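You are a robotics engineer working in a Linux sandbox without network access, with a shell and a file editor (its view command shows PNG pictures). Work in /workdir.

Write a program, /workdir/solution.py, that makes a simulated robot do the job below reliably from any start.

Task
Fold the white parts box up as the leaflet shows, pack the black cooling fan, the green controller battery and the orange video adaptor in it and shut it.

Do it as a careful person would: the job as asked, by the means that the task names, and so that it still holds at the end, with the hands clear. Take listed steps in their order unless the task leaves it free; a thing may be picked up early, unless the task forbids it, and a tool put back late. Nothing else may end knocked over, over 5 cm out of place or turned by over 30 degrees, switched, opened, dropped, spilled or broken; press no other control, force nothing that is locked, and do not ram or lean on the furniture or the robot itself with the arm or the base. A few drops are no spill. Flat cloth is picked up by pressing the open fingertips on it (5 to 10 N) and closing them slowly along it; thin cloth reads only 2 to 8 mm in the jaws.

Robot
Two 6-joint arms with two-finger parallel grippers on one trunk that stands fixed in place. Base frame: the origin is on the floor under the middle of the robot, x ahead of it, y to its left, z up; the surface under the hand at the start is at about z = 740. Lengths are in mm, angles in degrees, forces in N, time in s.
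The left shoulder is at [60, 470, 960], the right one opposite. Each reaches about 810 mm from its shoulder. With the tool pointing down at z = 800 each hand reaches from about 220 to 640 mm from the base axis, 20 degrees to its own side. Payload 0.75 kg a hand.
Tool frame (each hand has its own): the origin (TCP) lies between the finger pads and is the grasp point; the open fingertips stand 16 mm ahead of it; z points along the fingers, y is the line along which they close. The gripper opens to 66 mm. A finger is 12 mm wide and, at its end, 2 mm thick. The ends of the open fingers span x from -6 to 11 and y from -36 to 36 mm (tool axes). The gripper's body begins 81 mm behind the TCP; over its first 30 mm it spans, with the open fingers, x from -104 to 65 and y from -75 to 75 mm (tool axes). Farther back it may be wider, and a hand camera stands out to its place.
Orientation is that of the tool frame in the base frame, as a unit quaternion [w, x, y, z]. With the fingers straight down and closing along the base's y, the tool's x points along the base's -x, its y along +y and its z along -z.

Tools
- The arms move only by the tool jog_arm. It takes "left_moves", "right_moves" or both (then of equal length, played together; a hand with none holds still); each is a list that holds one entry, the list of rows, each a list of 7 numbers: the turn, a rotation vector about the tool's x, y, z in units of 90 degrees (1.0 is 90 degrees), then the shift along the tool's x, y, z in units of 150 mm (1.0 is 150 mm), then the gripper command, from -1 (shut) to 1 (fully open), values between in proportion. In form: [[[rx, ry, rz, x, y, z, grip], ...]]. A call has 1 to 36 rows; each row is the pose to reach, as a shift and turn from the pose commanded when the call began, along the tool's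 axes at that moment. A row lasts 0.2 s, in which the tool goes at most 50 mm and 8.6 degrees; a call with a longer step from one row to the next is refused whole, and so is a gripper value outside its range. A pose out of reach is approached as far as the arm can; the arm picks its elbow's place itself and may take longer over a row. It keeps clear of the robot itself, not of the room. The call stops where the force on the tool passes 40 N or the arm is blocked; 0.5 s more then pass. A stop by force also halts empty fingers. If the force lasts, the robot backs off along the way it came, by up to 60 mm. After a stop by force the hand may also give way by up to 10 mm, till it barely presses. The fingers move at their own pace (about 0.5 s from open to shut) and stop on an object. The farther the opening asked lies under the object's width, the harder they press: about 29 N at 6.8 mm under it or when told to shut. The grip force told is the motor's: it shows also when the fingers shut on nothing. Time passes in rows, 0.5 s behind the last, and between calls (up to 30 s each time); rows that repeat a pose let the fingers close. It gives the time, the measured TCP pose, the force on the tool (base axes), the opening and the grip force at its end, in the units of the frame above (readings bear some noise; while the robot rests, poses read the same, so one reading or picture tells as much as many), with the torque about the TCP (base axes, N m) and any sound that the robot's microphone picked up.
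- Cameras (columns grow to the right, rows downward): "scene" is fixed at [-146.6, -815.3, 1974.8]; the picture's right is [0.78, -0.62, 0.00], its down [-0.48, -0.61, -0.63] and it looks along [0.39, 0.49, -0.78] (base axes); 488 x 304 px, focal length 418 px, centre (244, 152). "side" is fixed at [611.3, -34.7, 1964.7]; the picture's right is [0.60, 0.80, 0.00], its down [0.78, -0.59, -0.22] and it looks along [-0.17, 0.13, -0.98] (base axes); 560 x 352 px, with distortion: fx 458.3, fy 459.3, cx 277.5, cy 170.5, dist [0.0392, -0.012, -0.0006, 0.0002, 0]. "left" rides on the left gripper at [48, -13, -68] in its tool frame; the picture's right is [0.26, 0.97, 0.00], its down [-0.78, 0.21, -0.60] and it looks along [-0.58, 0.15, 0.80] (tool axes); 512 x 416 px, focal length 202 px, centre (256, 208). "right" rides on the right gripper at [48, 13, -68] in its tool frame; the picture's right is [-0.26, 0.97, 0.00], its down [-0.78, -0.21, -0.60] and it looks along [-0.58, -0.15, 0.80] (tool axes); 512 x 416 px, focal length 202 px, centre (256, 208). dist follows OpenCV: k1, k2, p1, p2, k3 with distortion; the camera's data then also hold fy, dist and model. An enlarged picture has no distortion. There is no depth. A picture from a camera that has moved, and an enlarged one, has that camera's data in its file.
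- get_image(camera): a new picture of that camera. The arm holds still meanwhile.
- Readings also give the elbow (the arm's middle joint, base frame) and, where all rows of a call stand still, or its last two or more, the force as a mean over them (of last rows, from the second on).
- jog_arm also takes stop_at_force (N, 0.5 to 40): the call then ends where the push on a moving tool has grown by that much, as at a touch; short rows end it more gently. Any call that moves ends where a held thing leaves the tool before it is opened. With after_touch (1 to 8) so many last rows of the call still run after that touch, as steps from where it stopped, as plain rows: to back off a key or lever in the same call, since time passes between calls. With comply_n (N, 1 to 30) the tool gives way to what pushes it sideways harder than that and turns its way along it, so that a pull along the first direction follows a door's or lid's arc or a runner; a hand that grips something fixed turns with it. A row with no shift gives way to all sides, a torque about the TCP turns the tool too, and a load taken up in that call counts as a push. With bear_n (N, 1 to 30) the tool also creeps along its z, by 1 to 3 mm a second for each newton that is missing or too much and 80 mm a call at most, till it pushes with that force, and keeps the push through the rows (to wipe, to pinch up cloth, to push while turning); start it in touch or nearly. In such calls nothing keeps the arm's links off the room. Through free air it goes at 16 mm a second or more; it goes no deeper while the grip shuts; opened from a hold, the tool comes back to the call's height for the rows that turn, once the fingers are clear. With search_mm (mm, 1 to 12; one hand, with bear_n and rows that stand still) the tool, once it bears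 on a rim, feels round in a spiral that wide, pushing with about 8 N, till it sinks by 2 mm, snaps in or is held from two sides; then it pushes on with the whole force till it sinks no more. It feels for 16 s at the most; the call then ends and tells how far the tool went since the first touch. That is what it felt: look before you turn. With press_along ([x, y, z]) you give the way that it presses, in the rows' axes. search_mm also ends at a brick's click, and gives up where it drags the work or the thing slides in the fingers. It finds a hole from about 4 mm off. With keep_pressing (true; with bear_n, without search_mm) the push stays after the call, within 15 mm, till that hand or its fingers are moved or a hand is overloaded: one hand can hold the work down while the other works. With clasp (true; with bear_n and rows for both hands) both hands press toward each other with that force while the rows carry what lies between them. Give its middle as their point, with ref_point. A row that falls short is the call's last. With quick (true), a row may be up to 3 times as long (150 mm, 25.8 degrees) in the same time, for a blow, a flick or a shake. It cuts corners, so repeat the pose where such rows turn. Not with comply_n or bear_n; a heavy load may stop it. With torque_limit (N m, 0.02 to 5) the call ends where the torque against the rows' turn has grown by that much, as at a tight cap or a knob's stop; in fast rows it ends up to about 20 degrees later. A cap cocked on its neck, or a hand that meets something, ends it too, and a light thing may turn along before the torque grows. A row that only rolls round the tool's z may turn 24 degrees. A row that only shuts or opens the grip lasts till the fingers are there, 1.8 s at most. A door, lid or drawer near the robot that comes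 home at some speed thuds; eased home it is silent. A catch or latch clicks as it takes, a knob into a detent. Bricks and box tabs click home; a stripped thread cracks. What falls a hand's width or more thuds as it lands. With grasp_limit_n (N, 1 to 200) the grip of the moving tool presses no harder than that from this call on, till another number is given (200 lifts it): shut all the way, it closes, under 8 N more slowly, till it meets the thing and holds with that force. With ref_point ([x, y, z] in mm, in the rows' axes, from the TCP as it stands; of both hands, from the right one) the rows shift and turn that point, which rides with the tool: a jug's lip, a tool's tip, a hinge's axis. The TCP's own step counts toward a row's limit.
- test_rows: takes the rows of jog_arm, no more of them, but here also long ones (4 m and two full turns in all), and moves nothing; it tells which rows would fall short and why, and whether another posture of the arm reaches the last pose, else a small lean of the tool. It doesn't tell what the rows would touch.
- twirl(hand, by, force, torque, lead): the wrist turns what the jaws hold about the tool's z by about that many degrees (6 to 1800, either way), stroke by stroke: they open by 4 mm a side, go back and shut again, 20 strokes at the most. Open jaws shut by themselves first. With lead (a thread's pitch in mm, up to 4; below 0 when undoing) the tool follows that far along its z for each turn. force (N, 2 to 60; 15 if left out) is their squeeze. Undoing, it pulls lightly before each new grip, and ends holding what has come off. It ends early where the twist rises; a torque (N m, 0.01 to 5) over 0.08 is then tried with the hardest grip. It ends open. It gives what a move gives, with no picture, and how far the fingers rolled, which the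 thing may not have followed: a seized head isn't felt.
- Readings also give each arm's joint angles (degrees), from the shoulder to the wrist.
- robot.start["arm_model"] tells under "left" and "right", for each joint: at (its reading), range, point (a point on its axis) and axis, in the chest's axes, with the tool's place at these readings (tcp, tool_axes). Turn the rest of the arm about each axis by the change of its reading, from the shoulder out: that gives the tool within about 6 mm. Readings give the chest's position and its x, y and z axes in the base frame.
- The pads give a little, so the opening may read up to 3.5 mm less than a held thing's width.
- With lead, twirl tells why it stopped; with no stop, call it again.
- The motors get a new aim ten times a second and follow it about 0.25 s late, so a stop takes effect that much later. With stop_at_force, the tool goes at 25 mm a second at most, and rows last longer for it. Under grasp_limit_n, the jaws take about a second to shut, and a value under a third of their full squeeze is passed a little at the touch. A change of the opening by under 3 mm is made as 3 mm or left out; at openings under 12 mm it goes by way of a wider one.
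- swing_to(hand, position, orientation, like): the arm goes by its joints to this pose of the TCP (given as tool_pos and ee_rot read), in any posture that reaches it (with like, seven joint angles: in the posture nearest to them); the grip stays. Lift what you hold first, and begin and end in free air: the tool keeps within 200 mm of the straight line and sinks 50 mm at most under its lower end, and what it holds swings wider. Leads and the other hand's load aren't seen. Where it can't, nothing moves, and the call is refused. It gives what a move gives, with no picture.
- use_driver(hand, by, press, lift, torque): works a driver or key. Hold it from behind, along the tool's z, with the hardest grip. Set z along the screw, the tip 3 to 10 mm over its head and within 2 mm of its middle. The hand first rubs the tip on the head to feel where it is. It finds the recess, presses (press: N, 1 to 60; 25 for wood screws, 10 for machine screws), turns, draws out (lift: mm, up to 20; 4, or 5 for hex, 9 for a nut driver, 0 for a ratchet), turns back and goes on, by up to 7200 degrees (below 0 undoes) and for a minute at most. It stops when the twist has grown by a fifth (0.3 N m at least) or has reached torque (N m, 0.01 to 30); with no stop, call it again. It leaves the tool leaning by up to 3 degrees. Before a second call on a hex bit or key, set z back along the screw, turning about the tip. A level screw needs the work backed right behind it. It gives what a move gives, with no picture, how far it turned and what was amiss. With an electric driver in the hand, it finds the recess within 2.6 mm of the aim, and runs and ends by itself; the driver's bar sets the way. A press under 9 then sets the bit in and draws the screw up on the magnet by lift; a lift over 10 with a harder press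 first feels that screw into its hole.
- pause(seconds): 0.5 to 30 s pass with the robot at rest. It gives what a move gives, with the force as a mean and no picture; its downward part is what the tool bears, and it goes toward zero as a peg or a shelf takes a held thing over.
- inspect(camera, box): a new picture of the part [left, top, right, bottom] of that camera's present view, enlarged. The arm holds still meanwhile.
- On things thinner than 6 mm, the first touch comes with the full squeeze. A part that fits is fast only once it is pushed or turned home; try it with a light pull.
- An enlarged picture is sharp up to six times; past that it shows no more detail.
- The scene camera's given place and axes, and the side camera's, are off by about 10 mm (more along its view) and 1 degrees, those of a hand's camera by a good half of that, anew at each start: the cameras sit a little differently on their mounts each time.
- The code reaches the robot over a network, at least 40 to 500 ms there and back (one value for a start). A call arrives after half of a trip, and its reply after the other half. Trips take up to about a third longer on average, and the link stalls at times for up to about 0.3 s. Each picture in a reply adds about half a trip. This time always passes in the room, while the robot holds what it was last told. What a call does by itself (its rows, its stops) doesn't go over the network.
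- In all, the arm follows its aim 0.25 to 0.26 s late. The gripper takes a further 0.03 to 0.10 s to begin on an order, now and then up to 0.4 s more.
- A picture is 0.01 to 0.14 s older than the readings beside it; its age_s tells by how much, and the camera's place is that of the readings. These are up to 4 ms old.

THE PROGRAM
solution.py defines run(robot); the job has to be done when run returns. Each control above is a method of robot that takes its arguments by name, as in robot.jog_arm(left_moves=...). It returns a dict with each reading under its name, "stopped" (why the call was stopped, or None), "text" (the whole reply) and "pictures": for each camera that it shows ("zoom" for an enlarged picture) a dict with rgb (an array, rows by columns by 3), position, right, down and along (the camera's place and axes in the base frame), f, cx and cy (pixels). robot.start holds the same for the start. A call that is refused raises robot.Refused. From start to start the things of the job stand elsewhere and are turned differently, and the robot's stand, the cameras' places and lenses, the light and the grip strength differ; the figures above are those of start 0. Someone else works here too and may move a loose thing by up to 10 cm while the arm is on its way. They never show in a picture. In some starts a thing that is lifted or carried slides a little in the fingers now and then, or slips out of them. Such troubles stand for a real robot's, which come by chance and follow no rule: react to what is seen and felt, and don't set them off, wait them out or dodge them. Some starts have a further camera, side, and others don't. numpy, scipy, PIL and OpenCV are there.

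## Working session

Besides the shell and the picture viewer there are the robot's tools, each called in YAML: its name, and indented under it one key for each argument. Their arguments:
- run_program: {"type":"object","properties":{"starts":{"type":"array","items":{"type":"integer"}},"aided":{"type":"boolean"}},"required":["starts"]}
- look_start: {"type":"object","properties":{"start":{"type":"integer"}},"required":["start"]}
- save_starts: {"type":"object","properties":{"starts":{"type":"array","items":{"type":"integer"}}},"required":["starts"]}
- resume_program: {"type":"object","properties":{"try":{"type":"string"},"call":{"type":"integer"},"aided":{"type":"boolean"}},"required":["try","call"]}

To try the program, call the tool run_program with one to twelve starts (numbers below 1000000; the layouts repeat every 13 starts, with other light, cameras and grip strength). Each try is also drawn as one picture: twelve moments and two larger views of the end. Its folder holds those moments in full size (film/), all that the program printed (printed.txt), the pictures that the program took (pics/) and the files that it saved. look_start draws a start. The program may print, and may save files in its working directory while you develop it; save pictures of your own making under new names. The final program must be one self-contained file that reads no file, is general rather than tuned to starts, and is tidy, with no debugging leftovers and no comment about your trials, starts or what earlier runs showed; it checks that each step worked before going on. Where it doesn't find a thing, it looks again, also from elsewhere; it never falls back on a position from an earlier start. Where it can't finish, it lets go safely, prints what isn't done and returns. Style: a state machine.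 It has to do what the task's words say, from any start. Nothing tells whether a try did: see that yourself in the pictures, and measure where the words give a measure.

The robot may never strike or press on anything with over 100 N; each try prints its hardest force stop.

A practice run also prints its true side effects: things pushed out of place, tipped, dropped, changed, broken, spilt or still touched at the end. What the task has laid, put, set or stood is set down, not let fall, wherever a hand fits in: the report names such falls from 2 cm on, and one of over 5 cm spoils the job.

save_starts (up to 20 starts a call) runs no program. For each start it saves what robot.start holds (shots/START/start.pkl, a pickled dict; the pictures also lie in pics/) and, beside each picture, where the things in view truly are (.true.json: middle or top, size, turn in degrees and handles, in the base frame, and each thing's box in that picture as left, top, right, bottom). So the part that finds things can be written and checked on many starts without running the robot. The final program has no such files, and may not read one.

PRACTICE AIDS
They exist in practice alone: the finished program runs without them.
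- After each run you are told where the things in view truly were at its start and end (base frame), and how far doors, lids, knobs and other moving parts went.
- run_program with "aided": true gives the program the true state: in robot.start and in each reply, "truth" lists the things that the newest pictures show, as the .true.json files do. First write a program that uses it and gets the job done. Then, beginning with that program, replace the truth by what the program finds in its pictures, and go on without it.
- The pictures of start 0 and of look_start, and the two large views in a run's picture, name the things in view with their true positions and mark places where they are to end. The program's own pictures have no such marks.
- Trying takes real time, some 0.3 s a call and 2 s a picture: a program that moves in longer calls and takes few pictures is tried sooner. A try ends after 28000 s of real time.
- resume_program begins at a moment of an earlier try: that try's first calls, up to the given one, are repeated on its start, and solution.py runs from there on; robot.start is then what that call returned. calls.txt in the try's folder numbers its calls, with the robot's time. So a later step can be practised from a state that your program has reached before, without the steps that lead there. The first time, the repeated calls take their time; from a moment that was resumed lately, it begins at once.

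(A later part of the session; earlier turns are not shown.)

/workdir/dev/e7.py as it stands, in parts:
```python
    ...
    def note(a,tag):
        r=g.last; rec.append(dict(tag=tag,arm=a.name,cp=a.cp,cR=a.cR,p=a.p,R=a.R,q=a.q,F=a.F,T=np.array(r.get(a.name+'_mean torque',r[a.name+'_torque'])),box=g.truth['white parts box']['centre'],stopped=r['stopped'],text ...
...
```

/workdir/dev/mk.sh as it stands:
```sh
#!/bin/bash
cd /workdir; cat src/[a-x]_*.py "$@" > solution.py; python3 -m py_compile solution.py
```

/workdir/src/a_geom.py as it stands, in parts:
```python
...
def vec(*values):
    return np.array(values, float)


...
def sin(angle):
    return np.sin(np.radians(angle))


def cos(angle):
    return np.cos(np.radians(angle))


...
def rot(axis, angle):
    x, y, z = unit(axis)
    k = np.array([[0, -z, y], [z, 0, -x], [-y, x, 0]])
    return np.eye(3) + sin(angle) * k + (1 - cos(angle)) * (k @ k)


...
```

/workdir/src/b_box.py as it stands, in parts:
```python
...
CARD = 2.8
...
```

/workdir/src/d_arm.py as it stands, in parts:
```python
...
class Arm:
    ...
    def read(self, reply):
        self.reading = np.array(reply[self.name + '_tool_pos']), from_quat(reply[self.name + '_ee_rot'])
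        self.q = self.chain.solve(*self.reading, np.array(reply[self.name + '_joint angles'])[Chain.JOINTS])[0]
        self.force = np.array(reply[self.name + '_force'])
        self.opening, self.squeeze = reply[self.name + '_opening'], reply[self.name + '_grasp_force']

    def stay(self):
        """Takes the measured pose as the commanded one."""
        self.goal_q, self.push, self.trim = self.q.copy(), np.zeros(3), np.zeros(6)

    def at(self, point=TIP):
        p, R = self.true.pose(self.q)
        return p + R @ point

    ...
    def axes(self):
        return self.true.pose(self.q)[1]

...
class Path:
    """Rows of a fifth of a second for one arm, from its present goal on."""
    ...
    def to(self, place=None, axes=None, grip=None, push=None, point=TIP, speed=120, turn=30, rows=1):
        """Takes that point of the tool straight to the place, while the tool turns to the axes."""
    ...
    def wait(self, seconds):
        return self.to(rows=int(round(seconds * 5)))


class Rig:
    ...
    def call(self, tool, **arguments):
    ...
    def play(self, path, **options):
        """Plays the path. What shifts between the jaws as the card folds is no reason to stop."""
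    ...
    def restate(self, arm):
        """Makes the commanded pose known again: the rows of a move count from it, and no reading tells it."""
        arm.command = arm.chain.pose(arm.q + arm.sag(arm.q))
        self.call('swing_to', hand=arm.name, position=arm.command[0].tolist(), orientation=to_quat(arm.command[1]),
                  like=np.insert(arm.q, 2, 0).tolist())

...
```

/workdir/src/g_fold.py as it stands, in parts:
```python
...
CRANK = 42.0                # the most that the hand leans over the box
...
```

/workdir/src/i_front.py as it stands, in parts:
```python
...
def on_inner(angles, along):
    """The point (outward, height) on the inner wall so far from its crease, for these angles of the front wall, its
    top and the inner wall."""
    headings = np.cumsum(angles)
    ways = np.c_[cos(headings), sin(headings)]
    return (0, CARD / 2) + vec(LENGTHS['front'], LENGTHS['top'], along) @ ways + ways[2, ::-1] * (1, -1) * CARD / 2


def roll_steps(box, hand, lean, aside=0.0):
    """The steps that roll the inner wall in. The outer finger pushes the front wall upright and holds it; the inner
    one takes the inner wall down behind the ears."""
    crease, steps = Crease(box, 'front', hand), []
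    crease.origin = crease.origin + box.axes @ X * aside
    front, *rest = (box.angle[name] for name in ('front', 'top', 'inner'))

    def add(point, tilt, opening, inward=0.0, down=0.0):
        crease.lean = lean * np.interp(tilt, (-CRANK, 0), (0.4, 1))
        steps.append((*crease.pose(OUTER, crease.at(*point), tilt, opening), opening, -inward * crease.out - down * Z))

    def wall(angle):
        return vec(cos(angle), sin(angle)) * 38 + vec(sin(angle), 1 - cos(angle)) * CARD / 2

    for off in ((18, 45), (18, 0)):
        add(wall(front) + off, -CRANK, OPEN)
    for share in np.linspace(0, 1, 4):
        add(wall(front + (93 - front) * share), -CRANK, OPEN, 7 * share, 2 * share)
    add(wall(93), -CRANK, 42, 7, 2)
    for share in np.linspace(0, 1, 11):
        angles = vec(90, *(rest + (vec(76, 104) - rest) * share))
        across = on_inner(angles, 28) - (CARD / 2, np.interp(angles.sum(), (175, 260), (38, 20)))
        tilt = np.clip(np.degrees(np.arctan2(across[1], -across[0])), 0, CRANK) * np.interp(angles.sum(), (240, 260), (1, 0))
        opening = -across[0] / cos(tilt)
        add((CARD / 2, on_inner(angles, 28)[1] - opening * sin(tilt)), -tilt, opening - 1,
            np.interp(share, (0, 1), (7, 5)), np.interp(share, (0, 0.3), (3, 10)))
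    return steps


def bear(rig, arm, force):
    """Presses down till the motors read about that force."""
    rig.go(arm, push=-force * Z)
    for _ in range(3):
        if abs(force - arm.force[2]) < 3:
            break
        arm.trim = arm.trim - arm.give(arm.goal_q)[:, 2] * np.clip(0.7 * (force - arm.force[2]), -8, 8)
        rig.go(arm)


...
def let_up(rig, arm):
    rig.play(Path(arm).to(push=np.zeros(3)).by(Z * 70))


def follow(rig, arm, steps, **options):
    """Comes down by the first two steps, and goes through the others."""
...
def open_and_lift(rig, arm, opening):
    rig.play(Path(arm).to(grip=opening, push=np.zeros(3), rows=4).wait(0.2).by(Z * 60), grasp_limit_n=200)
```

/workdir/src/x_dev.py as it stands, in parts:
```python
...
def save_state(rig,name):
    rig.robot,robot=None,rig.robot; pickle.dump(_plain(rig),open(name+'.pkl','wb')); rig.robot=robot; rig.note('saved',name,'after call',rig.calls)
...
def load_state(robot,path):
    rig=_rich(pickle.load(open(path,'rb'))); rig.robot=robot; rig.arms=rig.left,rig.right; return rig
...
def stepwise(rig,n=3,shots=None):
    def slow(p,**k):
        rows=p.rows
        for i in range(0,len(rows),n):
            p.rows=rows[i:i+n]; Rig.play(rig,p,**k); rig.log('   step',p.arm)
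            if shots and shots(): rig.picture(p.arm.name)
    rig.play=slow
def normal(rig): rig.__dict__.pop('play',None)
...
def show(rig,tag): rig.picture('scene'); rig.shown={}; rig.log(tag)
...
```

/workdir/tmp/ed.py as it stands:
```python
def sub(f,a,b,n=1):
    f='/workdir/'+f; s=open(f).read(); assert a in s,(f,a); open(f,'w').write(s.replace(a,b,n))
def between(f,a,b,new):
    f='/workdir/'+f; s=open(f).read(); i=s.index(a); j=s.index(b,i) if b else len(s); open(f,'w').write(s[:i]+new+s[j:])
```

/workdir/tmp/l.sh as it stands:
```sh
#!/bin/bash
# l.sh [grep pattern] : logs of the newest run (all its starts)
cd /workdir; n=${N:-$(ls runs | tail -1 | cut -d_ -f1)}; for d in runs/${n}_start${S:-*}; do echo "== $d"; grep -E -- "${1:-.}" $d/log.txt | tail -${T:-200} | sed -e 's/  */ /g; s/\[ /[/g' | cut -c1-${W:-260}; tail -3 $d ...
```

resume_program:
  try: "064_start1"
  call: 456
  aided: true

```text
start 1: the program ran to its end; ended at 962 s after 26 calls; force stops 0; side effects: none; picture: runs/068_start1/film.png
truly, at the start (base frame, mm): white parts box middle [445.0, 85.0, 741.0], turned 8.0 degrees; black cooling fan middle [330.0, -191.0, 748.0], turned -58.0 degrees; white parts box inside top [445.0, 86.0, 743.0], turned 8.0 degrees; green controller battery middle [455.0, -177.0, 748.0], turned 96.0 degrees; orange video adaptor middle [597.0, -122.0, 748.0], turned -104.0 degrees; white parts box left side middle [337.0, 69.0, 741.0], turned to 0.0 degrees (shut 90.0, open 0.0); white parts box left back ear middle [323.0, 167.0, 741.0], turned to 0.0 degrees (shut 90.0, open 0.0); white parts box left front ear middle [351.0, -32.0, 741.0], turned to -0.0 degrees (shut 90.0, open 0.0); white parts box back wall middle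 [431.0, 183.0, 741.0], turned to -0.0 degrees (shut 90.0, open 0.0); white parts box front wall middle [459.0, -14.0, 741.0], turned to -0.0 degrees (shut 90.0, open 0.0); white parts box wall top middle [463.0, -39.0, 741.0], turned to -0.0 degrees (shut 90.0, open 0.0); white parts box left lid wing middle [319.0, 265.0, 741.0], turned to 0.0 degrees (shut 90.0, open 0.0); white parts box inner wall middle [466.0, -65.0, 741.0], turned to 0.0 degrees (shut 90.0, open 0.0); white parts box lid middle [418.0, 276.0, 741.0], turned to 0.0 degrees (shut 90.0, open 0.0); white parts box right side middle [553.0, 100.0, 741.0], turned to 0.0 degrees (shut 90.0, open 0.0); white parts box right back ear middle [539.0, 198.0, 741.0], turned to 0.0 degrees (shut 90.0, open 0.0)
truly, at the end (base frame, mm): white parts box middle [339.0, 92.0, 742.0], turned 11.0 degrees; black cooling fan middle [330.0, -191.0, 748.0], turned -58.0 degrees; white parts box inside top [339.0, 93.0, 743.0], turned 11.0 degrees; green controller battery middle [455.0, -177.0, 748.0], turned 96.0 degrees; orange video adaptor middle [597.0, -122.0, 748.0], turned -104.0 degrees; white parts box inner wall middle [355.0, 12.0, 793.0], turned to 64.9 degrees (shut 90.0, open 0.0); white parts box wall top middle [359.0, -9.0, 782.0], turned to 40.4 degrees (shut 90.0, open 0.0); white parts box front wall middle [357.0, 4.0, 760.0], turned to 54.5 degrees (shut 90.0, open 0.0); white parts box left front ear middle [293.0, 3.0, 768.0], turned to 81.0 degrees (shut 90.0, open 0.0); white parts box lid middle [302.0, 281.0, 741.0], turned to 0.5 degrees (shut 90.0, open 0.0); white parts box right front ear middle [415.0, 27.0, 768.0], turned to 81.0 degrees (shut 90.0, open 0.0); white parts box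 back wall middle [320.0, 189.0, 742.0], turned to -0.7 degrees (shut 90.0, open 0.0); white parts box right back ear middle [389.0, 186.0, 768.0], turned to 66.8 degrees (shut 90.0, open 0.0); white parts box left back ear middle [259.0, 157.0, 768.0], turned to 75.4 degrees (shut 90.0, open 0.0); white parts box left side middle [251.0, 74.0, 764.0], turned to 80.7 degrees (shut 90.0, open 0.0); white parts box right lid wing middle [398.0, 303.0, 742.0], turned to 0.4 degrees (shut 90.0, open 0.0)
truly, parts that move: white parts box left side turns from 90 (shut) to 0 (open) degrees: 0 at the start, 0 to 88.3 on the way, 80.7 at the end; white parts box left back ear turns from 90 (shut) to 0 (open) degrees: 0 at the start, 0 to 75.4 on the way, 75.4 at the end; white parts box left front ear turns from 90 (shut) to 0 (open) degrees: -0 at the start, -0 to 104.6 on the way, 81 at the end; white parts box back wall turns from 90 (shut) to 0 (open) degrees: -0 at the start, -0.7 to 0.5 on the way, -0.7 at the end; white parts box front wall turns from 90 (shut) to 0 (open) degrees: -0 at the start, -0 to 93 on the way, 54.5 at the end; white parts box wall top turns from 90 (shut) to 0 (open) degrees: -0 at the start, -0 to 70.1 on the way, 40.4 at the end; white parts box left lid wing turns from 90 (shut) to 0 (open) degrees: 0 at the start, 0 to 0.4 on the way, 0.4 at the end; white parts box inner wall turns from 90 (shut) to 0 (open) degrees: 0 at the start, 0 to 111.2 on the way, 64.9 at the end
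```

```bash
cd /workdir; tmp/l.sh | sed 's/||.* F/ L/'
```

```text
== runs/068_start1
931s #459 step: [339, 90, 742] 11 front=51 top=34 inner=34 | r e[-0.5 -0.7 -1.7] F[-5 -8 2] w66.1 g0.0  L[0 1 20]
932s #460 step: [339, 90, 742] 11 | r e[-2.2 -1.5 -4.3] F[-2 -4 4] w66.1 g0.1  L[-1 1 21]
934s #461 step: [339, 90, 742] 11 t1 front ear+=83 front ear-=83 front=65 | r e[-2.7 1.7 0. ] F[-4 -6 0] w66.1 g0.0  L[0 1 22]
935s #462 step: [339, 90, 741] 11 front ear+=104 front ear-=105 front=93 | r e[-5.4 1.2 -2.9] F[-5 -16 6] w66.1 g0.1  L[0 1 21]
937s #463 step: [339, 91, 742] 11 front ear+=99 front ear-=100 | r e[-3.9 1.7 -2.2] F[1 -2 3] w54.4 g1.0  L[0 0 23]
938s #464 step: [340, 91, 742] 11 t1 | r e[-3.8 1.6 -1.7] F[-1 -3 3] w42.7 g0.5  L[-1 2 23]
940s #465 step: [339, 91, 742] 11 front ear-=98 top=29 inner=56 | r e[-8.6 2.9 -1.6] F[2 -8 -1] w38.3 g3.6  L[0 1 21]
942s #466 step: [340, 91, 741] 11 front ear+=97 inner=67 | r e[-8. 3.3 4.6] F[-6 -20 18] w35.8 g1.6  L[0 1 22]
944s #467 step: [340, 92, 741] 11 front ear+=95 front ear-=95 front=91 top=22 inner=85 | r e[-7.6 4.1 10. ] F[-6 -23 22] w32.6 g7.8  L[0 0 22]
945s #468 step: [340, 92, 741] 11 side-=84 front ear+=93 front ear-=93 top=41 inner=94 | r e[-5.4 4.7 7.8] F[-4 -17 18] w25.4 g9.9  L[1 2 24]
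947s #469 step: [340, 92, 741] 11 side-=86 top=51 inner=102 | r e[-5.1 4.4 6.5] F[-2 -13 16] w18.9 g9.8  L[0 1 24]
949s #470 step: [340, 92, 741] 11 side-=88 front ear+=91 front ear-=91 top=68 inner=108 | r e[-5.1 3.6 1.3] F[3 -1 8] w11.0 g4.8  L[0 1 23]
950s #471 step: [340, 92, 741] 11 inner=110 | r e[-4.8 3.8 1.2] F[0 -4 8] w9.5 g5.8  L[0 0 24]
952s #472 step: [340, 92, 741] 11 | r e[-4.8 3.5 1.2] F[2 -5 9] w8.3 g29.4  L[0 2 23]
952s saved pinched after call 472
953s #473 step: [340, 92, 741] 11 | r e[-4.6 3.6 1.2] F[1 -1 10] w8.6 g10.2  L[0 2 23]
954s #474 step: [340, 92, 741] 11 | r e[-5. 3.4 0.5] F[2 4 14] w8.8 g10.2  L[0 1 24]
955s #475 step: [340, 92, 741] 11 top=70 | r e[-4.9 3.1 0.3] F[3 6 14] w8.8 g10.3  L[0 2 24]
956s #476 step: [340, 92, 741] 11 | r e[-5. 3.1 0.2] F[4 10 10] w8.8 g10.4  L[0 1 24]
957s #477 step: [340, 92, 741] 11 | r e[-5. 2.9 0. ] F[3 11 9] w8.6 g10.0  L[0 1 24]
959s #478 L: [339, 91, 742] 11 front ear+=82 front ear-=82 front=55 top=40 inner=65 | l e[-1.7 3.6 -1.4] F[2 0 26] w0.0 g22.6
961s #479 L: [339, 92, 742] 11 side-=81 | l e[0.1 1.3 1.8] F[-1 -1 -6] w0.0 g23.0
961s #482 end: [339, 92, 742] 11 side-=81 front ear+=81 front ear-=81 back ear+=67 back ear-=75 front=54 top=40 inner=65
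961s saved rolled after call 482
```

```bash
cd /workdir; cat > tmp/e.py <<'EOF'
exec(open('/workdir/tmp/ed.py').read())
between('src/i_front.py',"    for share in np.linspace(0, 1, 11):","def bear",'''    for share in np.linspace(0, 1, 11):
        angles = vec(90, *(rest + (vec(84, 96) - rest) * share))
        point = on_inner(angles, 26 + 9 * share ** 2)
        across = point - (CARD / 2, np.interp(angles.sum(), (185, 260), (39, 14)))
        tilt = np.clip(np.degrees(np.arctan2(across[1], -across[0])), 4, CRANK)
        opening = -across[0] / cos(tilt)
        add((CARD / 2, point[1] - opening * sin(tilt)), -tilt, opening - 1, 6 - 3 * share, np.interp(share, (0, 0.3), (3, 8)))
    return steps


''')
EOF
python3 tmp/e.py; cat > dev/f11.py <<'EOF'
@guarded
def run(robot):
    rig=load_state(robot,'/workdir/runs/064_start1/ready.pkl'); L,R=rig.arms; rig.locate(R)
    steps=roll_steps(rig.box,-1,-30)
    stepwise(rig,5); follow(rig,R,steps,grasp_limit_n=200); rig.play(Path(R).to(grip=0).wait(0.6)); save_state(rig,'pinched')
    stepwise(rig,1); u=rig.box.axes@X
    rig.play(Path(R).to(None,rot(u,-10)@R.goal_axes,rows=4))
    normal(rig); open_and_lift(rig,R,55)
    rig.log('L',L); let_up(rig,L); rig.log('L',L); rig.locate(R); show(rig,'end'); save_state(rig,'rolled')
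EOF
dev/mk.sh dev/f11.py
```

```text
(no output)
```

resume_program:
  try: "064_start1"
  call: 456
  aided: true

```text
start 1: the program ran to its end; ended at 959 s after 23 calls; force stops 0; side effects: none; picture: runs/069_start1/film.png
truly, at the start (base frame, mm): white parts box middle [445.0, 85.0, 741.0], turned 8.0 degrees; black cooling fan middle [330.0, -191.0, 748.0], turned -58.0 degrees; white parts box inside top [445.0, 86.0, 743.0], turned 8.0 degrees; green controller battery middle [455.0, -177.0, 748.0], turned 96.0 degrees; orange video adaptor middle [597.0, -122.0, 748.0], turned -104.0 degrees; white parts box left side middle [337.0, 69.0, 741.0], turned to 0.0 degrees (shut 90.0, open 0.0); white parts box left back ear middle [323.0, 167.0, 741.0], turned to 0.0 degrees (shut 90.0, open 0.0); white parts box left front ear middle [351.0, -32.0, 741.0], turned to -0.0 degrees (shut 90.0, open 0.0); white parts box back wall middle [431.0, 183.0, 741.0], turned to -0.0 degrees (shut 90.0, open 0.0); white parts box front wall middle [459.0, -14.0, 741.0], turned to -0.0 degrees (shut 90.0, open 0.0); white parts box wall top middle [463.0, -39.0, 741.0], turned to -0.0 degrees (shut 90.0, open 0.0); white parts box left lid wing middle [319.0, 265.0, 741.0], turned to 0.0 degrees (shut 90.0, open 0.0); white parts box inner wall middle [466.0, -65.0, 741.0], turned to 0.0 degrees (shut 90.0, open 0.0); white parts box lid middle [418.0, 276.0, 741.0], turned to 0.0 degrees (shut 90.0, open 0.0); white parts box right side middle [553.0, 100.0, 741.0], turned to 0.0 degrees (shut 90.0, open 0.0); white parts box right back ear middle [539.0, 198.0, 741.0], turned to 0.0 degrees (shut 90.0, open 0.0)
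truly, at the end (base frame, mm): white parts box middle [341.0, 93.0, 742.0], turned 12.0 degrees; black cooling fan middle [330.0, -191.0, 748.0], turned -58.0 degrees; white parts box inside top [341.0, 95.0, 743.0], turned 12.0 degrees; green controller battery middle [455.0, -177.0, 748.0], turned 96.0 degrees; orange video adaptor middle [597.0, -122.0, 748.0], turned -104.0 degrees; white parts box wall top middle [356.0, 21.0, 788.0], turned to 73.9 degrees (shut 90.0, open 0.0); white parts box inner wall middle [355.0, 25.0, 766.0], turned to 104.8 degrees (shut 90.0, open 0.0); white parts box front wall middle [357.0, 18.0, 764.0], turned to 89.6 degrees (shut 90.0, open 0.0); white parts box lid middle [302.0, 282.0, 741.0], turned to 0.1 degrees (shut 90.0, open 0.0); white parts box back wall middle [321.0, 190.0, 742.0], turned to -0.1 degrees (shut 90.0, open 0.0); white parts box right back ear middle [387.0, 188.0, 765.0], turned to 66.8 degrees (shut 90.0, open 0.0); white parts box left back ear middle [264.0, 158.0, 765.0], turned to 75.4 degrees (shut 90.0, open 0.0); white parts box left side middle [256.0, 76.0, 764.0], turned to 88.4 degrees (shut 90.0, open 0.0); white parts box right side middle [426.0, 111.0, 764.0], turned to 88.4 degrees (shut 90.0, open 0.0); white parts box right lid wing middle [398.0, 305.0, 742.0], turned to 0.4 degrees (shut 90.0, open 0.0); white parts box left lid wing middle [204.0, 265.0, 742.0], turned to 0.4 degrees (shut 90.0, open 0.0)
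truly, parts that move: white parts box left side turns from 90 (shut) to 0 (open) degrees: 0 at the start, 0 to 88.6 on the way, 88.4 at the end; white parts box left back ear turns from 90 (shut) to 0 (open) degrees: 0 at the start, 0 to 75.4 on the way, 75.4 at the end; white parts box left front ear turns from 90 (shut) to 0 (open) degrees: -0 at the start, -0 to 103.2 on the way, 89.6 at the end; white parts box back wall turns from 90 (shut) to 0 (open) degrees: -0 at the start, -2.4 to 0.7 on the way, -0.1 at the end; white parts box front wall turns from 90 (shut) to 0 (open) degrees: -0 at the start, -0 to 92.8 on the way, 89.6 at the end; white parts box wall top turns from 90 (shut) to 0 (open) degrees: -0 at the start, -0 to 75.1 on the way, 73.9 at the end; white parts box left lid wing turns from 90 (shut) to 0 (open) degrees: 0 at the start, 0 to 0.4 on the way, 0.4 at the end; white parts box inner wall turns from 90 (shut) to 0 (open) degrees: 0 at the start, 0 to 110.1 on the way, 104.8 at the end
```

```bash
cd /workdir; tmp/l.sh | sed 's/||.* F/ L/'
```

```text
== runs/069_start1
931s #459 step: [339, 90, 742] 11 front=51 top=34 inner=34 | r e[-0.5 -0.7 -1.8] F[-5 -7 2] w66.1 g0.0  L[0 1 20]
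932s #460 step: [339, 90, 742] 11 | r e[-1.6 -1.1 -3.5] F[-1 -2 4] w66.1 g0.1  L[-1 0 21]
934s #461 step: [339, 90, 743] 11 t1 front ear+=85 front ear-=85 front=74 | r e[-5.9 3.2 -0.4] F[-5 -10 4] w66.1 g0.0  L[0 1 22]
936s #462 step: [339, 91, 742] 11 front ear+=103 front ear-=103 front=93 | r e[-4.9 1.7 -3.2] F[-1 -4 5] w61.0 g1.1  L[0 0 22]
937s #463 step: [340, 91, 742] 11 front ear+=99 front ear-=99 | r e[-4.1 1.6 -2.2] F[2 0 3] w45.4 g1.0  L[0 1 23]
939s #464 step: [339, 91, 741] 11 top=31 inner=48 | r e[-9.3 2.9 -2.2] F[1 -6 0] w37.1 g1.6  L[0 2 22]
941s #465 step: [340, 92, 741] 11 top=27 inner=65 | r e[-6.8 3.3 5.5] F[-6 -20 18] w34.4 g0.3  L[0 1 22]
943s #466 step: [341, 93, 741] 12 front ear+=96 front ear-=96 front=91 top=25 inner=79 | r e[-5.3 5.7 14.3] F[-9 -23 25] w32.0 g8.5  L[-1 2 24]
945s #467 step: [341, 93, 741] 12 side-=84 front ear+=92 front ear-=92 top=37 inner=96 | r e[-2.2 6.3 15.5] F[-6 -18 25] w24.5 g12.1  L[2 1 26]
947s #468 step: [341, 93, 741] 12 side-=86 top=45 inner=107 | r e[-1.4 7.5 16.4] F[-6 -7 27] w17.6 g21.4  L[2 2 22]
948s #469 step: [341, 93, 742] 12 front ear+=90 front ear-=90 top=70 inner=110 | r e[0.1 5.1 7. ] F[1 1 11] w9.7 g6.1  L[0 2 28]
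950s #470 step: [341, 93, 742] 12 t1 back=-2 lid=2 | r e[0.4 4.8 6.5] F[1 2 13] w8.6 g28.3  L[0 2 25]
950s saved pinched after call 470
951s #471 step: [341, 93, 742] 12 top=73 inner=107 | r e[0.1 4.7 6.5] F[0 -8 12] w8.5 g28.7  L[1 1 26]
952s #472 step: [341, 93, 742] 12 | r e[-0.1 4.8 6.5] F[0 -8 12] w8.3 g29.0  L[1 1 26]
953s #473 step: [341, 93, 741] 12 top=75 | r e[0. 4.8 6.2] F[0 -8 11] w8.5 g28.7  L[0 2 25]
954s #474 step: [341, 93, 741] 12 side-=89 inner=105 | r e[0.2 4.4 6.2] F[0 -9 12] w8.8 g28.6  L[0 1 26]
956s #475 L: [341, 93, 742] 12 | l e[-1.1 4.9 -1.4] F[1 1 26] w0.0 g23.1
958s #476 L: [341, 93, 742] 12 side+=88 | l e[0.7 -0.5 0.9] F[0 0 -7] w0.0 g22.9
958s #479 end: [341, 93, 742] 12 side+=88 side-=88 back ear+=67 back ear-=75 front=90 top=74 inner=105
958s saved rolled after call 479
```

```bash
cd /workdir; cat > tmp/e.py <<'EOF'
exec(open('/workdir/tmp/ed.py').read())
between('src/i_front.py',"    for share in np.linspace(0, 1, 11):","def bear",'''    for share in np.linspace(0, 1, 11):
        angles = vec(90, *(rest + (vec(76, 104) - rest) * share))
        point, heading = on_inner(angles, 27 + 3 * share), angles.sum()
        off = CARD / 2 + np.interp(heading, (175, 190, 205, 220), (0, 2, 2, 0))
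        across = point - (off, np.interp(heading, (205, 260), (22, 17)))
        tilt = np.clip(np.degrees(np.arctan2(across[1], -across[0])), 8, CRANK)
        opening = -across[0] / cos(tilt)
        add((off, point[1] - opening * sin(tilt)), -tilt, opening - 1, np.interp(heading, (165, 185, 205, 230), (6, 0, 0, 5)), 7)
    return steps


''')
sub('dev/f11.py',"rot(u,-10)@R.goal_axes,rows=4","rot(u,-20)@R.goal_axes,rows=6")
sub('dev/f11.py',"    rig.log('L',L); let_up","""    tip=rig.box.at(0,-73.2,50); rig.play(Path(R).to(tip+Z*15,steps[-1][1],grip=0).wait(0.4).to(tip,speed=25)); bear(rig,R,24); rig.log('pressed',R); let_up(rig,R)
    rig.log('L',L); let_up""")
EOF
python3 tmp/e.py; dev/mk.sh dev/f11.py
```

```text
(no output)
```

resume_program:
  try: "064_start1"
  call: 456
  aided: true

```text
start 1: the program ran to its end; ended at 960 s after 24 calls; force stops 1, the hardest at 40 N; side effects: parts box lid is still touched; picture: runs/070_start1/film.png
truly, at the start (base frame, mm): white parts box middle [445.0, 85.0, 741.0], turned 8.0 degrees; black cooling fan middle [330.0, -191.0, 748.0], turned -58.0 degrees; white parts box inside top [445.0, 86.0, 743.0], turned 8.0 degrees; green controller battery middle [455.0, -177.0, 748.0], turned 96.0 degrees; orange video adaptor middle [597.0, -122.0, 748.0], turned -104.0 degrees; white parts box left side middle [337.0, 69.0, 741.0], turned to 0.0 degrees (shut 90.0, open 0.0); white parts box left back ear middle [323.0, 167.0, 741.0], turned to 0.0 degrees (shut 90.0, open 0.0); white parts box left front ear middle [351.0, -32.0, 741.0], turned to -0.0 degrees (shut 90.0, open 0.0); white parts box back wall middle [431.0, 183.0, 741.0], turned to -0.0 degrees (shut 90.0, open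 0.0); white parts box front wall middle [459.0, -14.0, 741.0], turned to -0.0 degrees (shut 90.0, open 0.0); white parts box wall top middle [463.0, -39.0, 741.0], turned to -0.0 degrees (shut 90.0, open 0.0); white parts box left lid wing middle [319.0, 265.0, 741.0], turned to 0.0 degrees (shut 90.0, open 0.0); white parts box inner wall middle [466.0, -65.0, 741.0], turned to 0.0 degrees (shut 90.0, open 0.0); white parts box lid middle [418.0, 276.0, 741.0], turned to 0.0 degrees (shut 90.0, open 0.0); white parts box right side middle [553.0, 100.0, 741.0], turned to 0.0 degrees (shut 90.0, open 0.0); white parts box right back ear middle [539.0, 198.0, 741.0], turned to 0.0 degrees (shut 90.0, open 0.0)
truly, at the end (base frame, mm): white parts box middle [340.0, 93.0, 741.0], turned 11.0 degrees; black cooling fan middle [330.0, -191.0, 748.0], turned -58.0 degrees; white parts box inside top [340.0, 95.0, 743.0], turned 11.0 degrees; green controller battery middle [455.0, -177.0, 748.0], turned 96.0 degrees; orange video adaptor middle [597.0, -122.0, 748.0], turned -104.0 degrees; white parts box inner wall middle [354.0, 25.0, 766.0], turned to 105.4 degrees (shut 90.0, open 0.0); white parts box front wall middle [356.0, 18.0, 764.0], turned to 89.6 degrees (shut 90.0, open 0.0); white parts box wall top middle [355.0, 21.0, 788.0], turned to 73.3 degrees (shut 90.0, open 0.0); white parts box lid middle [302.0, 282.0, 741.0], turned to 0.1 degrees (shut 90.0, open 0.0); white parts box left front ear middle [297.0, 9.0, 765.0], turned to 89.6 degrees (shut 90.0, open 0.0); white parts box back wall middle [321.0, 190.0, 741.0], turned to -0.1 degrees (shut 90.0, open 0.0); white parts box left side middle [255.0, 76.0, 764.0], turned to 88.4 degrees (shut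 90.0, open 0.0); white parts box right back ear middle [386.0, 187.0, 765.0], turned to 66.8 degrees (shut 90.0, open 0.0); white parts box left back ear middle [263.0, 159.0, 765.0], turned to 75.4 degrees (shut 90.0, open 0.0); white parts box right lid wing middle [399.0, 305.0, 742.0], turned to 0.4 degrees (shut 90.0, open 0.0); white parts box left lid wing middle [204.0, 266.0, 742.0], turned to 0.4 degrees (shut 90.0, open 0.0)
truly, parts that move: white parts box left side turns from 90 (shut) to 0 (open) degrees: 0 at the start, 0 to 88.5 on the way, 88.4 at the end; white parts box left back ear turns from 90 (shut) to 0 (open) degrees: 0 at the start, 0 to 75.4 on the way, 75.4 at the end; white parts box left front ear turns from 90 (shut) to 0 (open) degrees: -0 at the start, -0 to 99.6 on the way, 89.6 at the end; white parts box back wall turns from 90 (shut) to 0 (open) degrees: -0 at the start, -0.1 to 1.2 on the way, -0.1 at the end; white parts box front wall turns from 90 (shut) to 0 (open) degrees: -0 at the start, -0 to 92.2 on the way, 89.6 at the end; white parts box wall top turns from 90 (shut) to 0 (open) degrees: -0 at the start, -0 to 77.7 on the way, 73.3 at the end; white parts box left lid wing turns from 90 (shut) to 0 (open) degrees: 0 at the start, 0 to 0.4 on the way, 0.4 at the end; white parts box inner wall turns from 90 (shut) to 0 (open) degrees: 0 at the start, 0 to 109.5 on the way, 105.4 at the end
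FAILED stopped in row 2 (left hand): the force on the tool passed its limit at 40 N (the readings are from after the stop); the commanded pose is now the measured one
```

```bash
cd /workdir; tmp/l.sh | sed 's/||.* F/ L/'
```

```text
== runs/070_start1
931s #459 step: [339, 90, 742] 11 front=51 top=34 inner=34 | r e[-0.5 -0.7 -1.8] F[-5 -7 2] w66.1 g0.0  L[0 1 20]
932s #460 step: [339, 90, 742] 11 | r e[-2.3 -1.5 -4. ] F[-2 -4 4] w66.1 g0.1  L[-1 0 21]
934s #461 step: [339, 90, 742] 11 t1 front ear+=86 front ear-=86 front=76 | r e[-6.1 4.3 -0.6] F[-6 -10 4] w66.1 g0.0  L[0 1 22]
936s #462 step: [339, 91, 742] 11 front ear+=100 front ear-=100 front=92 | r e[-4.5 1.7 -2.8] F[0 -3 4] w60.8 g1.1  L[-1 1 22]
938s #463 step: [340, 91, 742] 11 front ear+=96 front ear-=96 front=90 | r e[-3.6 0.3 -2.9] F[-2 -5 3] w45.2 g0.9  L[0 1 23]
940s #464 step: [340, 91, 741] 11 inner=51 | r e[-5.5 1.5 -1.3] F[-1 -6 6] w43.0 g0.6  L[-1 1 22]
942s #465 step: [340, 91, 741] 11 front ear+=90 front ear-=90 front=87 top=62 inner=65 | r e[-4.5 -2.7 -7.1] F[0 -2 -1] w40.5 g1.2  L[0 1 21]
944s #466 step: [340, 91, 741] 11 side-=86 top=64 inner=70 | r e[-6.7 1. -2.7] F[-3 -8 7] w32.2 g2.4  L[0 1 22]
946s #467 step: [340, 91, 741] 11 side-=88 front ear+=92 front ear-=92 front=90 top=72 inner=77 | r e[-7.1 1.9 -1.4] F[-2 -14 9] w25.2 g4.6  L[0 0 22]
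948s #468 step: [340, 91, 741] 11 top=78 inner=86 | r e[-6.7 2.5 0.2] F[-2 -14 10] w17.3 g5.1  L[0 1 22]
949s #469 step: [340, 91, 741] 11 front ear+=90 front ear-=90 inner=91 | r e[-7.1 4.6 1. ] F[-2 -13 10] w14.4 g26.3  L[0 1 24]
951s #470 step: [340, 91, 741] 11 | r e[-7. 4.6 1. ] F[-2 -13 9] w14.2 g25.4  L[1 1 22]
951s saved pinched after call 470
952s #471 step: [340, 91, 741] 11 | r e[-6.8 4.5 0.7] F[-2 -12 8] w14.2 g25.8  L[0 0 23]
952s #472 step: [340, 91, 741] 11 top=70 inner=103 | r e[-6.9 4. 0.4] F[-1 -13 7] w12.2 g19.0  L[1 0 22]
954s #473 step: [340, 91, 741] 11 inner=110 | r e[-6.5 2.1 -0.2] F[-2 -15 7] w8.3 g28.8  L[0 1 22]
955s #474 step: [340, 91, 741] 11 top=72 inner=108 | r e[-6.3 1.9 -0.4] F[-5 -18 8] w8.8 g28.6  L[0 1 22]
956s #475 step: [340, 91, 742] 11 | r e[-6.1 1.4 0.3] F[-3 -18 8] w9.4 g29.4  L[1 2 22]
957s #476 step: [340, 91, 743] 11 t1 top=74 inner=106 | r e[-5.5 1.6 2.4] F[-6 -21 10] w10.4 g29.4  L[1 1 23]
 !! stopped in row 2 (left hand): the force on the tool passed its limit at 40 N (the readings are from after the stop); the F[-2.6 2.8 1.3] [0.1 0. -0.7]
FAILED stopped in row 2 (left hand): the force on the tool passed its limit at 40 N (the readings are from after the stop); the commanded pose is now the measured one
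```

```bash
cd /workdir; cat > tmp/e.py <<'EOF'
exec(open('/workdir/tmp/ed.py').read())
sub('src/i_front.py',"across = point - (off, np.interp(heading, (205, 260), (22, 17)))","across = point - (off, 24)")
sub('src/i_front.py',"across[0])), 8, CRANK)","across[0])), -2, CRANK)")
sub('src/i_front.py',"on_inner(angles, 27 + 3 * share)","on_inner(angles, 28)")
sub('src/i_front.py',"def bear(",'''def press(rig, arm, force, seconds, **options):
    """Lets the robot itself creep down till it presses with that force; gives the sounds heard."""
    down = (-Z @ arm.command[1]).tolist()
    reply = rig.call('jog_arm', **{arm.name + '_moves': [[[0] * 6 + [arm.grip / 33 - 1]] * int(5 * seconds)]},
                     bear_n=force, press_along=down, **options)
    rig.note(reply['text'][:300].replace('\\n', ' '))
    rig.log('pressed', arm)
    rig.restate(arm)
    arm.stay()


def bear(''')
EOF
python3 tmp/e.py; cat > dev/f11.py <<'EOF'
@guarded
def run(robot):
    rig=load_state(robot,'/workdir/runs/064_start1/ready.pkl'); L,R=rig.arms; rig.locate(R)
    steps=roll_steps(rig.box,-1,-30)
    stepwise(rig,6); follow(rig,R,steps,grasp_limit_n=200); rig.play(Path(R).to(grip=0,push=-4*Z).wait(0.6)); save_state(rig,'pinched')
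    rig.play(Path(R).wait(0.4),grasp_limit_n=11); normal(rig)
    press(rig,R,20,3)
    open_and_lift(rig,R,55); rig.log('open',R)
    tip=rig.box.at(0,-73.2,50); rig.play(Path(R).to(tip+Z*15,steps[-1][1],grip=0).wait(0.4).to(tip,speed=25)); press(rig,R,20,2); let_up(rig,R)
    rig.log('L',L); let_up(rig,L); rig.log('L',L); rig.locate(R); show(rig,'end'); save_state(rig,'rolled')
EOF
dev/mk.sh dev/f11.py
```

```text
(no output)
```

resume_program:
  try: "064_start1"
  call: 456
  aided: true

```text
start 1: the program ran to its end; ended at 967 s after 24 calls; force stops 1, the hardest at 40 N; side effects: parts box is still touched; parts box front is still touched; parts box inner is still touched; parts box lid is still touched; picture: runs/071_start1/film.png
truly, at the start (base frame, mm): white parts box middle [445.0, 85.0, 741.0], turned 8.0 degrees; black cooling fan middle [330.0, -191.0, 748.0], turned -58.0 degrees; white parts box inside top [445.0, 86.0, 743.0], turned 8.0 degrees; green controller battery middle [455.0, -177.0, 748.0], turned 96.0 degrees; orange video adaptor middle [597.0, -122.0, 748.0], turned -104.0 degrees; white parts box left side middle [337.0, 69.0, 741.0], turned to 0.0 degrees (shut 90.0, open 0.0); white parts box left back ear middle [323.0, 167.0, 741.0], turned to 0.0 degrees (shut 90.0, open 0.0); white parts box left front ear middle [351.0, -32.0, 741.0], turned to -0.0 degrees (shut 90.0, open 0.0); white parts box back wall middle [431.0, 183.0, 741.0], turned to -0.0 degrees (shut 90.0, open 0.0); white parts box front wall middle [459.0, -14.0, 741.0], turned to -0.0 degrees (shut 90.0, open 0.0); white parts box wall top middle [463.0, -39.0, 741.0], turned to -0.0 degrees (shut 90.0, open 0.0);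 white parts box left lid wing middle [319.0, 265.0, 741.0], turned to 0.0 degrees (shut 90.0, open 0.0); white parts box inner wall middle [466.0, -65.0, 741.0], turned to 0.0 degrees (shut 90.0, open 0.0); white parts box lid middle [418.0, 276.0, 741.0], turned to 0.0 degrees (shut 90.0, open 0.0); white parts box right side middle [553.0, 100.0, 741.0], turned to 0.0 degrees (shut 90.0, open 0.0); white parts box right back ear middle [539.0, 198.0, 741.0], turned to 0.0 degrees (shut 90.0, open 0.0)
truly, at the end (base frame, mm): white parts box middle [328.0, 84.0, 770.0], turned 8.0 degrees; black cooling fan middle [330.0, -191.0, 748.0], turned -58.0 degrees; white parts box inside top [327.0, 86.0, 771.0], turned 8.0 degrees; green controller battery middle [455.0, -177.0, 748.0], turned 96.0 degrees; orange video adaptor middle [597.0, -122.0, 748.0], turned -104.0 degrees; white parts box front wall middle [338.0, 14.0, 808.0], turned to 89.6 degrees (shut 90.0, open 0.0); white parts box inner wall middle [336.0, 30.0, 814.0], turned to 123.2 degrees (shut 90.0, open 0.0); white parts box wall top middle [337.0, 21.0, 832.0], turned to 26.5 degrees (shut 90.0, open 0.0); white parts box lid middle [300.0, 271.0, 741.0], turned to 16.0 degrees (shut 90.0, open 0.0); white parts box left front ear middle [279.0, 9.0, 808.0], turned to 89.5 degrees (shut 90.0, open 0.0); white parts box back wall middle [313.0, 179.0, 748.0], turned to -4.1 degrees (shut 90.0, open 0.0); white parts box right back ear middle [379.0, 178.0, 776.0], turned to 67.0 degrees (shut 90.0, open 0.0); white parts box left back ear middle [253.0, 156.0, 777.0], turned to 75.4 degrees (shut 90.0, open 0.0); white parts box left side middle [240.0, 75.0, 792.0], turned to 86.6 degrees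 (shut 90.0, open 0.0); white parts box right lid wing middle [397.0, 289.0, 742.0], turned to 0.4 degrees (shut 90.0, open 0.0); white parts box left lid wing middle [201.0, 260.0, 742.0], turned to 0.4 degrees (shut 90.0, open 0.0)
truly, parts that move: white parts box left side turns from 90 (shut) to 0 (open) degrees: 0 at the start, 0 to 88.4 on the way, 86.6 at the end; white parts box left back ear turns from 90 (shut) to 0 (open) degrees: 0 at the start, 0 to 75.4 on the way, 75.4 at the end; white parts box left front ear turns from 90 (shut) to 0 (open) degrees: -0 at the start, -0 to 99.3 on the way, 89.5 at the end; white parts box back wall turns from 90 (shut) to 0 (open) degrees: -0 at the start, -5.2 to 10.9 on the way, -4.1 at the end; white parts box front wall turns from 90 (shut) to 0 (open) degrees: -0 at the start, -0 to 92.1 on the way, 89.6 at the end; white parts box wall top turns from 90 (shut) to 0 (open) degrees: -0 at the start, -0 to 77.8 on the way, 26.5 at the end; white parts box left lid wing turns from 90 (shut) to 0 (open) degrees: 0 at the start, 0 to 0.4 on the way, 0.4 at the end; white parts box inner wall turns from 90 (shut) to 0 (open) degrees: 0 at the start, 0 to 123.2 on the way, 123.2 at the end
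FAILED stopped in row 4 (right hand): the force on the tool passed its limit at 40 N (the readings are from after the stop); the commanded pose is now the measured one
```

```bash
cd /workdir; tmp/l.sh | sed 's/||.* F/ L/'
```

```text
== runs/071_start1
931s #459 step: [339, 90, 742] 11 front=51 top=34 inner=34 | r e[-0.5 -0.7 -1.7] F[-5 -8 2] w66.1 g0.0  L[0 1 20]
932s #460 step: [339, 90, 742] 11 | r e[-2.2 -1.5 -4.3] F[-2 -4 4] w66.1 g0.1  L[-1 1 21]
934s #461 step: [339, 90, 743] 11 t1 front ear+=88 front ear-=88 front=84 | r e[-7.6 4.4 -1.1] F[-4 -11 4] w66.1 g0.0  L[0 1 22]
936s #462 step: [340, 91, 742] 11 t1 front ear+=99 front ear-=99 front=92 | r e[-4.9 1.6 -2.4] F[1 -3 4] w54.2 g1.0  L[-1 1 22]
938s #463 step: [340, 91, 741] 11 front ear+=94 front ear-=94 front=88 inner=42 | r e[-4.5 1.3 -1.8] F[1 -1 4] w41.9 g1.0  L[0 1 22]
940s #464 step: [340, 91, 741] 11 front ear+=91 front ear-=91 top=52 inner=64 | r e[-4. -1.6 -4.9] F[-3 -3 1] w41.9 g0.7  L[-1 1 22]
942s #465 step: [340, 91, 741] 11 side-=86 top=64 inner=71 | r e[-5.5 0.9 -2.4] F[-3 -11 6] w30.6 g2.4  L[0 0 21]
944s #466 step: [340, 91, 741] 11 side-=88 front=91 top=75 inner=78 | r e[-6. 2.3 -1.9] F[-1 -12 5] w22.0 g3.6  L[0 1 23]
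946s #467 step: [340, 91, 741] 11 top=78 inner=87 | r e[-6.5 4.2 0.6] F[3 2 9] w16.2 g16.8  L[0 0 20]
947s #468 step: [340, 91, 741] 11 top=72 inner=97 | r e[-5.9 5. 1.6] F[1 5 7] w13.7 g20.5  L[0 0 22]
948s #469 step: [340, 92, 741] 11 inner=109 | r e[-4.4 2.3 1.2] F[2 7 1] w8.5 g22.4  L[-1 0 24]
948s saved pinched after call 469
950s #470 step: [340, 92, 741] 11 | r e[-4.4 2.3 1.2] F[2 9 2] w8.6 g12.7  L[1 0 22]
953s time_s: 953.3 left_tool_pos: [310.7, 251.9, 759.5] left_ee_rot: [-0.007, -0.015, 1.0, 0.008] left_force: [0.4, 1.4, 21.6] left_mean force: [0.59, 1.04, 21.76] left_torque: [-0.08, 0.07, 0.11] left_opening: 0.0 left_grasp_force: 22.4 left_joint angles: [41
953s #471 pressed: [341, 92, 741] 12 inner=107 | r e[2. 4.3 -16. ] F[-8 -12 24] w8.8 g10.5  L[0 1 22]
957s #473 open: [334, 95, 781] 10 t21 front ear+=89 front ear-=89 front=87 top=48 inner=100 back=5 lid=16 | r e[-8.7 7. -4.8] F[3 10 -13] w56.5 g3.8  L[-1 -1 22]
961s time_s: 961.4 left_tool_pos: [309.0, 247.7, 759.4] left_ee_rot: [-0.007, -0.014, 1.0, 0.006] left_force: [-0.6, -1.7, 20.5] left_mean force: [-0.89, -2.06, 20.21] left_torque: [-0.25, -0.15, 0.12] left_opening: 0.0 left_grasp_force: 22.7 left_joint angles
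961s #475 pressed: [336, 85, 741] 10 side-=86 top=44 inner=103 | r e[-7.1 5.6 -46.1] F[-6 -5 14] w29.2 g28.8  L[-1 -2 20]
 !! stopped in row 4 (right hand): the force on the tool passed its limit at 40 N (the readings are from after the stop); th F[-2.1 2.9 3.9] [1. 2.9 -3. ]
FAILED stopped in row 4 (right hand): the force on the tool passed its limit at 40 N (the readings are from after the stop); the commanded pose is now the measured one
```

```bash
cd /workdir; for f in $(grep -l click runs/*/log.txt runs/*/printed.txt 2>/dev/null); do echo $f; grep -B7 -A3 click $f | sed -e 's/  */ /g; s/\[ /[/g' | cut -c1-210; done | head -70
```

```text
runs/044_start1/log.txt
900s #457 step: [378, 113, 741] -13 front ear+=92 front ear-=92 front=66 top=98 inner=10 | r e[1.5 1.5 0.9] F[4 5 9] w42.7 g0.1
902s #459 step: [378, 113, 741] -13 top=95 inner=14 | r e[2. 3.2 9.2] F[-6 -9 13] w41.4 g2.4
905s #461 step: [378, 113, 741] -13 front=71 top=87 inner=25 | r e[2.8 5.5 15.5] F[-3 -4 19] w35.5 g4.1
907s #463 step: [378, 113, 741] -13 front=74 top=76 inner=41 | r e[3.4 8.8 20.8] F[-8 -11 22] w31.0 g14.5
909s #465 step: [378, 113, 741] -13 front ear+=89 front ear-=89 front=78 top=55 inner=72 | r e[4.1 11.5 24.3] F[-7 -9 21] w23.8 g20.6
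910s #467 step: [378, 112, 742] -13 t1 front=84 top=23 inner=114 back=-2 lid=2 | r e[4.7 15.6 25.2] F[-6 -7 19] w16.6 g23.3
910s #468 rolled: [378, 112, 742] -13 t1 | r e[4.7 15.6 25.2] F[-6 -7 19] w16.6 g23.3
 !! heard: click, click
 !! stopped in row 4 (right hand): the held thing left the tool; the commanded pose is now the measured one
```

```bash
cd /workdir; grep -n -A14 "^def run" runs/044_start1/solution.py | tail -16 | cut -c1-200; grep -n -B2 -A32 "def roll_in" runs/044_start1/solution.py | cut -c1-170; for n in 051 052 053 054; do tail -6 runs/${n}_start1/log.txt | sed -e 's/  */ /g; s/\[ /[/g' | cut -c1-170; echo; done
```

```text
1314:def run(robot):
1315-    rig=load_state(robot,'/workdir/runs/042_start1/front.pkl'); L,R=rig.arms
1316-    rig.locate(L)
1317-    move_to(rig,L,380,200,-14,1); move_to(rig,L,375,85,-14,-1)
1318-    hold_down(rig,L,rig.box.at(0,170,CARD),frame(-Z,Y)); rig.locate(L); show(rig,'held'); rig.log('held',L)
1319-    flat=rig.box.placed(0,0,0)
1320-    ok=[(h,l) for l in(0,10,-10,20,-20,30,-30) for h in(1,-1) if feasible(rig,R,here(rig),[(s[0]-Z*TABLE,s[1]) for s in roll_steps(flat,h,l)]).all()]
1321-    rig.note(ok); hand,lean=ok[0]; rig.choice=ok[0]
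1322-    tip,axes,w,_=roll_steps(rig.box,hand,lean)[0]; rig.reach(R,tip+Z*25,axes); rig.locate(R); save_state(rig,'ready')
1323-    stepwise(rig,4,lambda:True); roll_in(rig,R,hand,lean); normal(rig); rig.locate(R); show(rig,'end'); save_state(rig,'rolled')
1188-
1189-
1190:def roll_in(rig, arm, hand, lean):
1191-    (tip, axes, opening, _), *steps = roll_steps(rig.box, hand, lean)
1192-    rig.play(Path(arm).to(tip, axes, grip=opening))
1193-    rig.settle(arm)
1194-    path = Path(arm)
1195-    for tip, axes, opening, push in steps:
1196-        path.to(tip, axes, grip=opening, push=push, rows=2)
1197-    rig.play(path)
1198-    rig.log('rolled', arm)
1199-    rig.play(Path(arm).to(grip=0).by(-3 * Z, rows=3).wait(1))
1200-    rig.log('squeezed', arm)
1201-    rig.play(Path(arm).to(grip=24, push=np.zeros(3), rows=3).by(Z * 60))
1202-    rig.log('released', arm)
1203-
1204-import pickle, time, os
1205-np.set_printoptions(precision=1, suppress=True, linewidth=250)
1206-TRUE={'side+':'right side','side-':'left side','front ear+':'right front ear','front ear-':'left front ear','back ear+':'right back ear','back ear-':'left back ear',
1207-_call=Rig.call
1208-def _dev_call(rig, tool, **k):
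1209-    r=_call(rig, tool, **k)
1210-    if not hasattr(rig,'truth'): rig.truth={}; rig.fresh=set(); rig.calls=0
1211-    rig.calls+=1; rig.reply={k:r.get(k) for k in('left_torque','right_torque')}; rig.t=r.get('time_s',getattr(rig,'t',0)); rig.fresh=set()
1212-    for t in r.get('truth',[]):
1213-        n=t['name'].replace('white parts box ',''); rig.truth[n]=t; rig.fresh.add(n)
1214-    for l in r['text'].split('\n'):
1215-        if 'sound' in l or 'heard' in l or 'click' in l or 'thud' in l or 'short' in l or 'stopped in' in l: _write('   !! '+l[:200])
1216-    return r
1217-Rig.call=_dev_call
1218-def _write(m): open('log.txt','a').write(m+'\n')
1219-def _note(rig,*a): _write(f"{getattr(rig,'t',0):.0f}s "+' '.join(f'{x:.1f}' if isinstance(x,float) else str(x) for x in a))
1220-Rig.note=_note
1221-def _log(rig,tag,arm=None):
1222-    b=rig.truth.get('white parts box',{}); ang={k:round(rig.truth[v]['now']) for k,v in TRUE.items() if v in rig.fresh and abs(rig.truth[v]['now'])>1.5}
970s #507 step: [354, 80, 742] 10 | r e[-5.2 1.6 -0.6] F[8 15 -5] w8.3 g29.0 || e[-2.1 0.9 -1.3] F[2 -2 21]
971s #508 step: [354, 80, 742] 10 | r e[-5.1 1.7 -0.6] F[8 16 -6] w8.3 g29.1 || e[-2.1 0.9 -1.3] F[3 -3 20]
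973s #509 L: [354, 80, 742] 10 front ear+=82 front ear-=82 front=54 top=50 inner=60 | l e[-2.1 1. -1.3] F[2 -3 21] w0.0 g22.4
975s #510 L: [354, 80, 742] 10 side-=83 | l e[-0.2 0.5 -0.9] F[0 0 -6] w0.0 g22.2
975s #513 end: [354, 80, 742] 10 side-=83 front ear+=82 front ear-=82 back ear+=67 back ear-=75 front=54 top=50 inner=60
975s saved rolled after call 513

935s #470 step: [353, 79, 741] 10 side-=90 | r e[-1.6 -4. -2.9] F[-6 -11 6] w48.8 g10.0 || e[-2.1 -0.3 -1.2] F[3 -2 18]
937s #471 step: [353, 79, 741] 10 front=75 inner=12 | r e[-0.9 -3.2 -0.6] F[-8 -14 9] w46.8 g11.1 || e[-2. -0.1 -1.2] F[3 -1 18]
939s #472 step: [353, 79, 741] 10 top=95 inner=9 | r e[-1.2 -0. 3.4] F[5 13 4] w46.1 g11.5 || e[-2. -0.2 -1.2] F[1 0 18]
940s #473 step: [353, 79, 741] 10 front=71 | r e[-1.6 3. 5.4] F[6 13 3] w46.1 g11.1 || e[-2. -0.3 -1.2] F[2 -1 18]
942s #474 step: [353, 79, 742] 10 front=64 | r e[-1.6 3.4 5.4] F[8 13 2] w46.1 g11.4 || e[-2.1 -0.3 -1.2] F[1 -2 19]
944s #475 step: [353, 79, 742] 10 | r e[-1.6 3.2 5.4] F[8 13 2] w46.1 g10.7 || e[-2.1 -0.3 -1.2] F[0 -2 19]


tail: cannot open 'runs/053_start1/log.txt' for reading: No such file or directory
tail: cannot open 'runs/054_start1/log.txt' for reading: No such file or directory
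```

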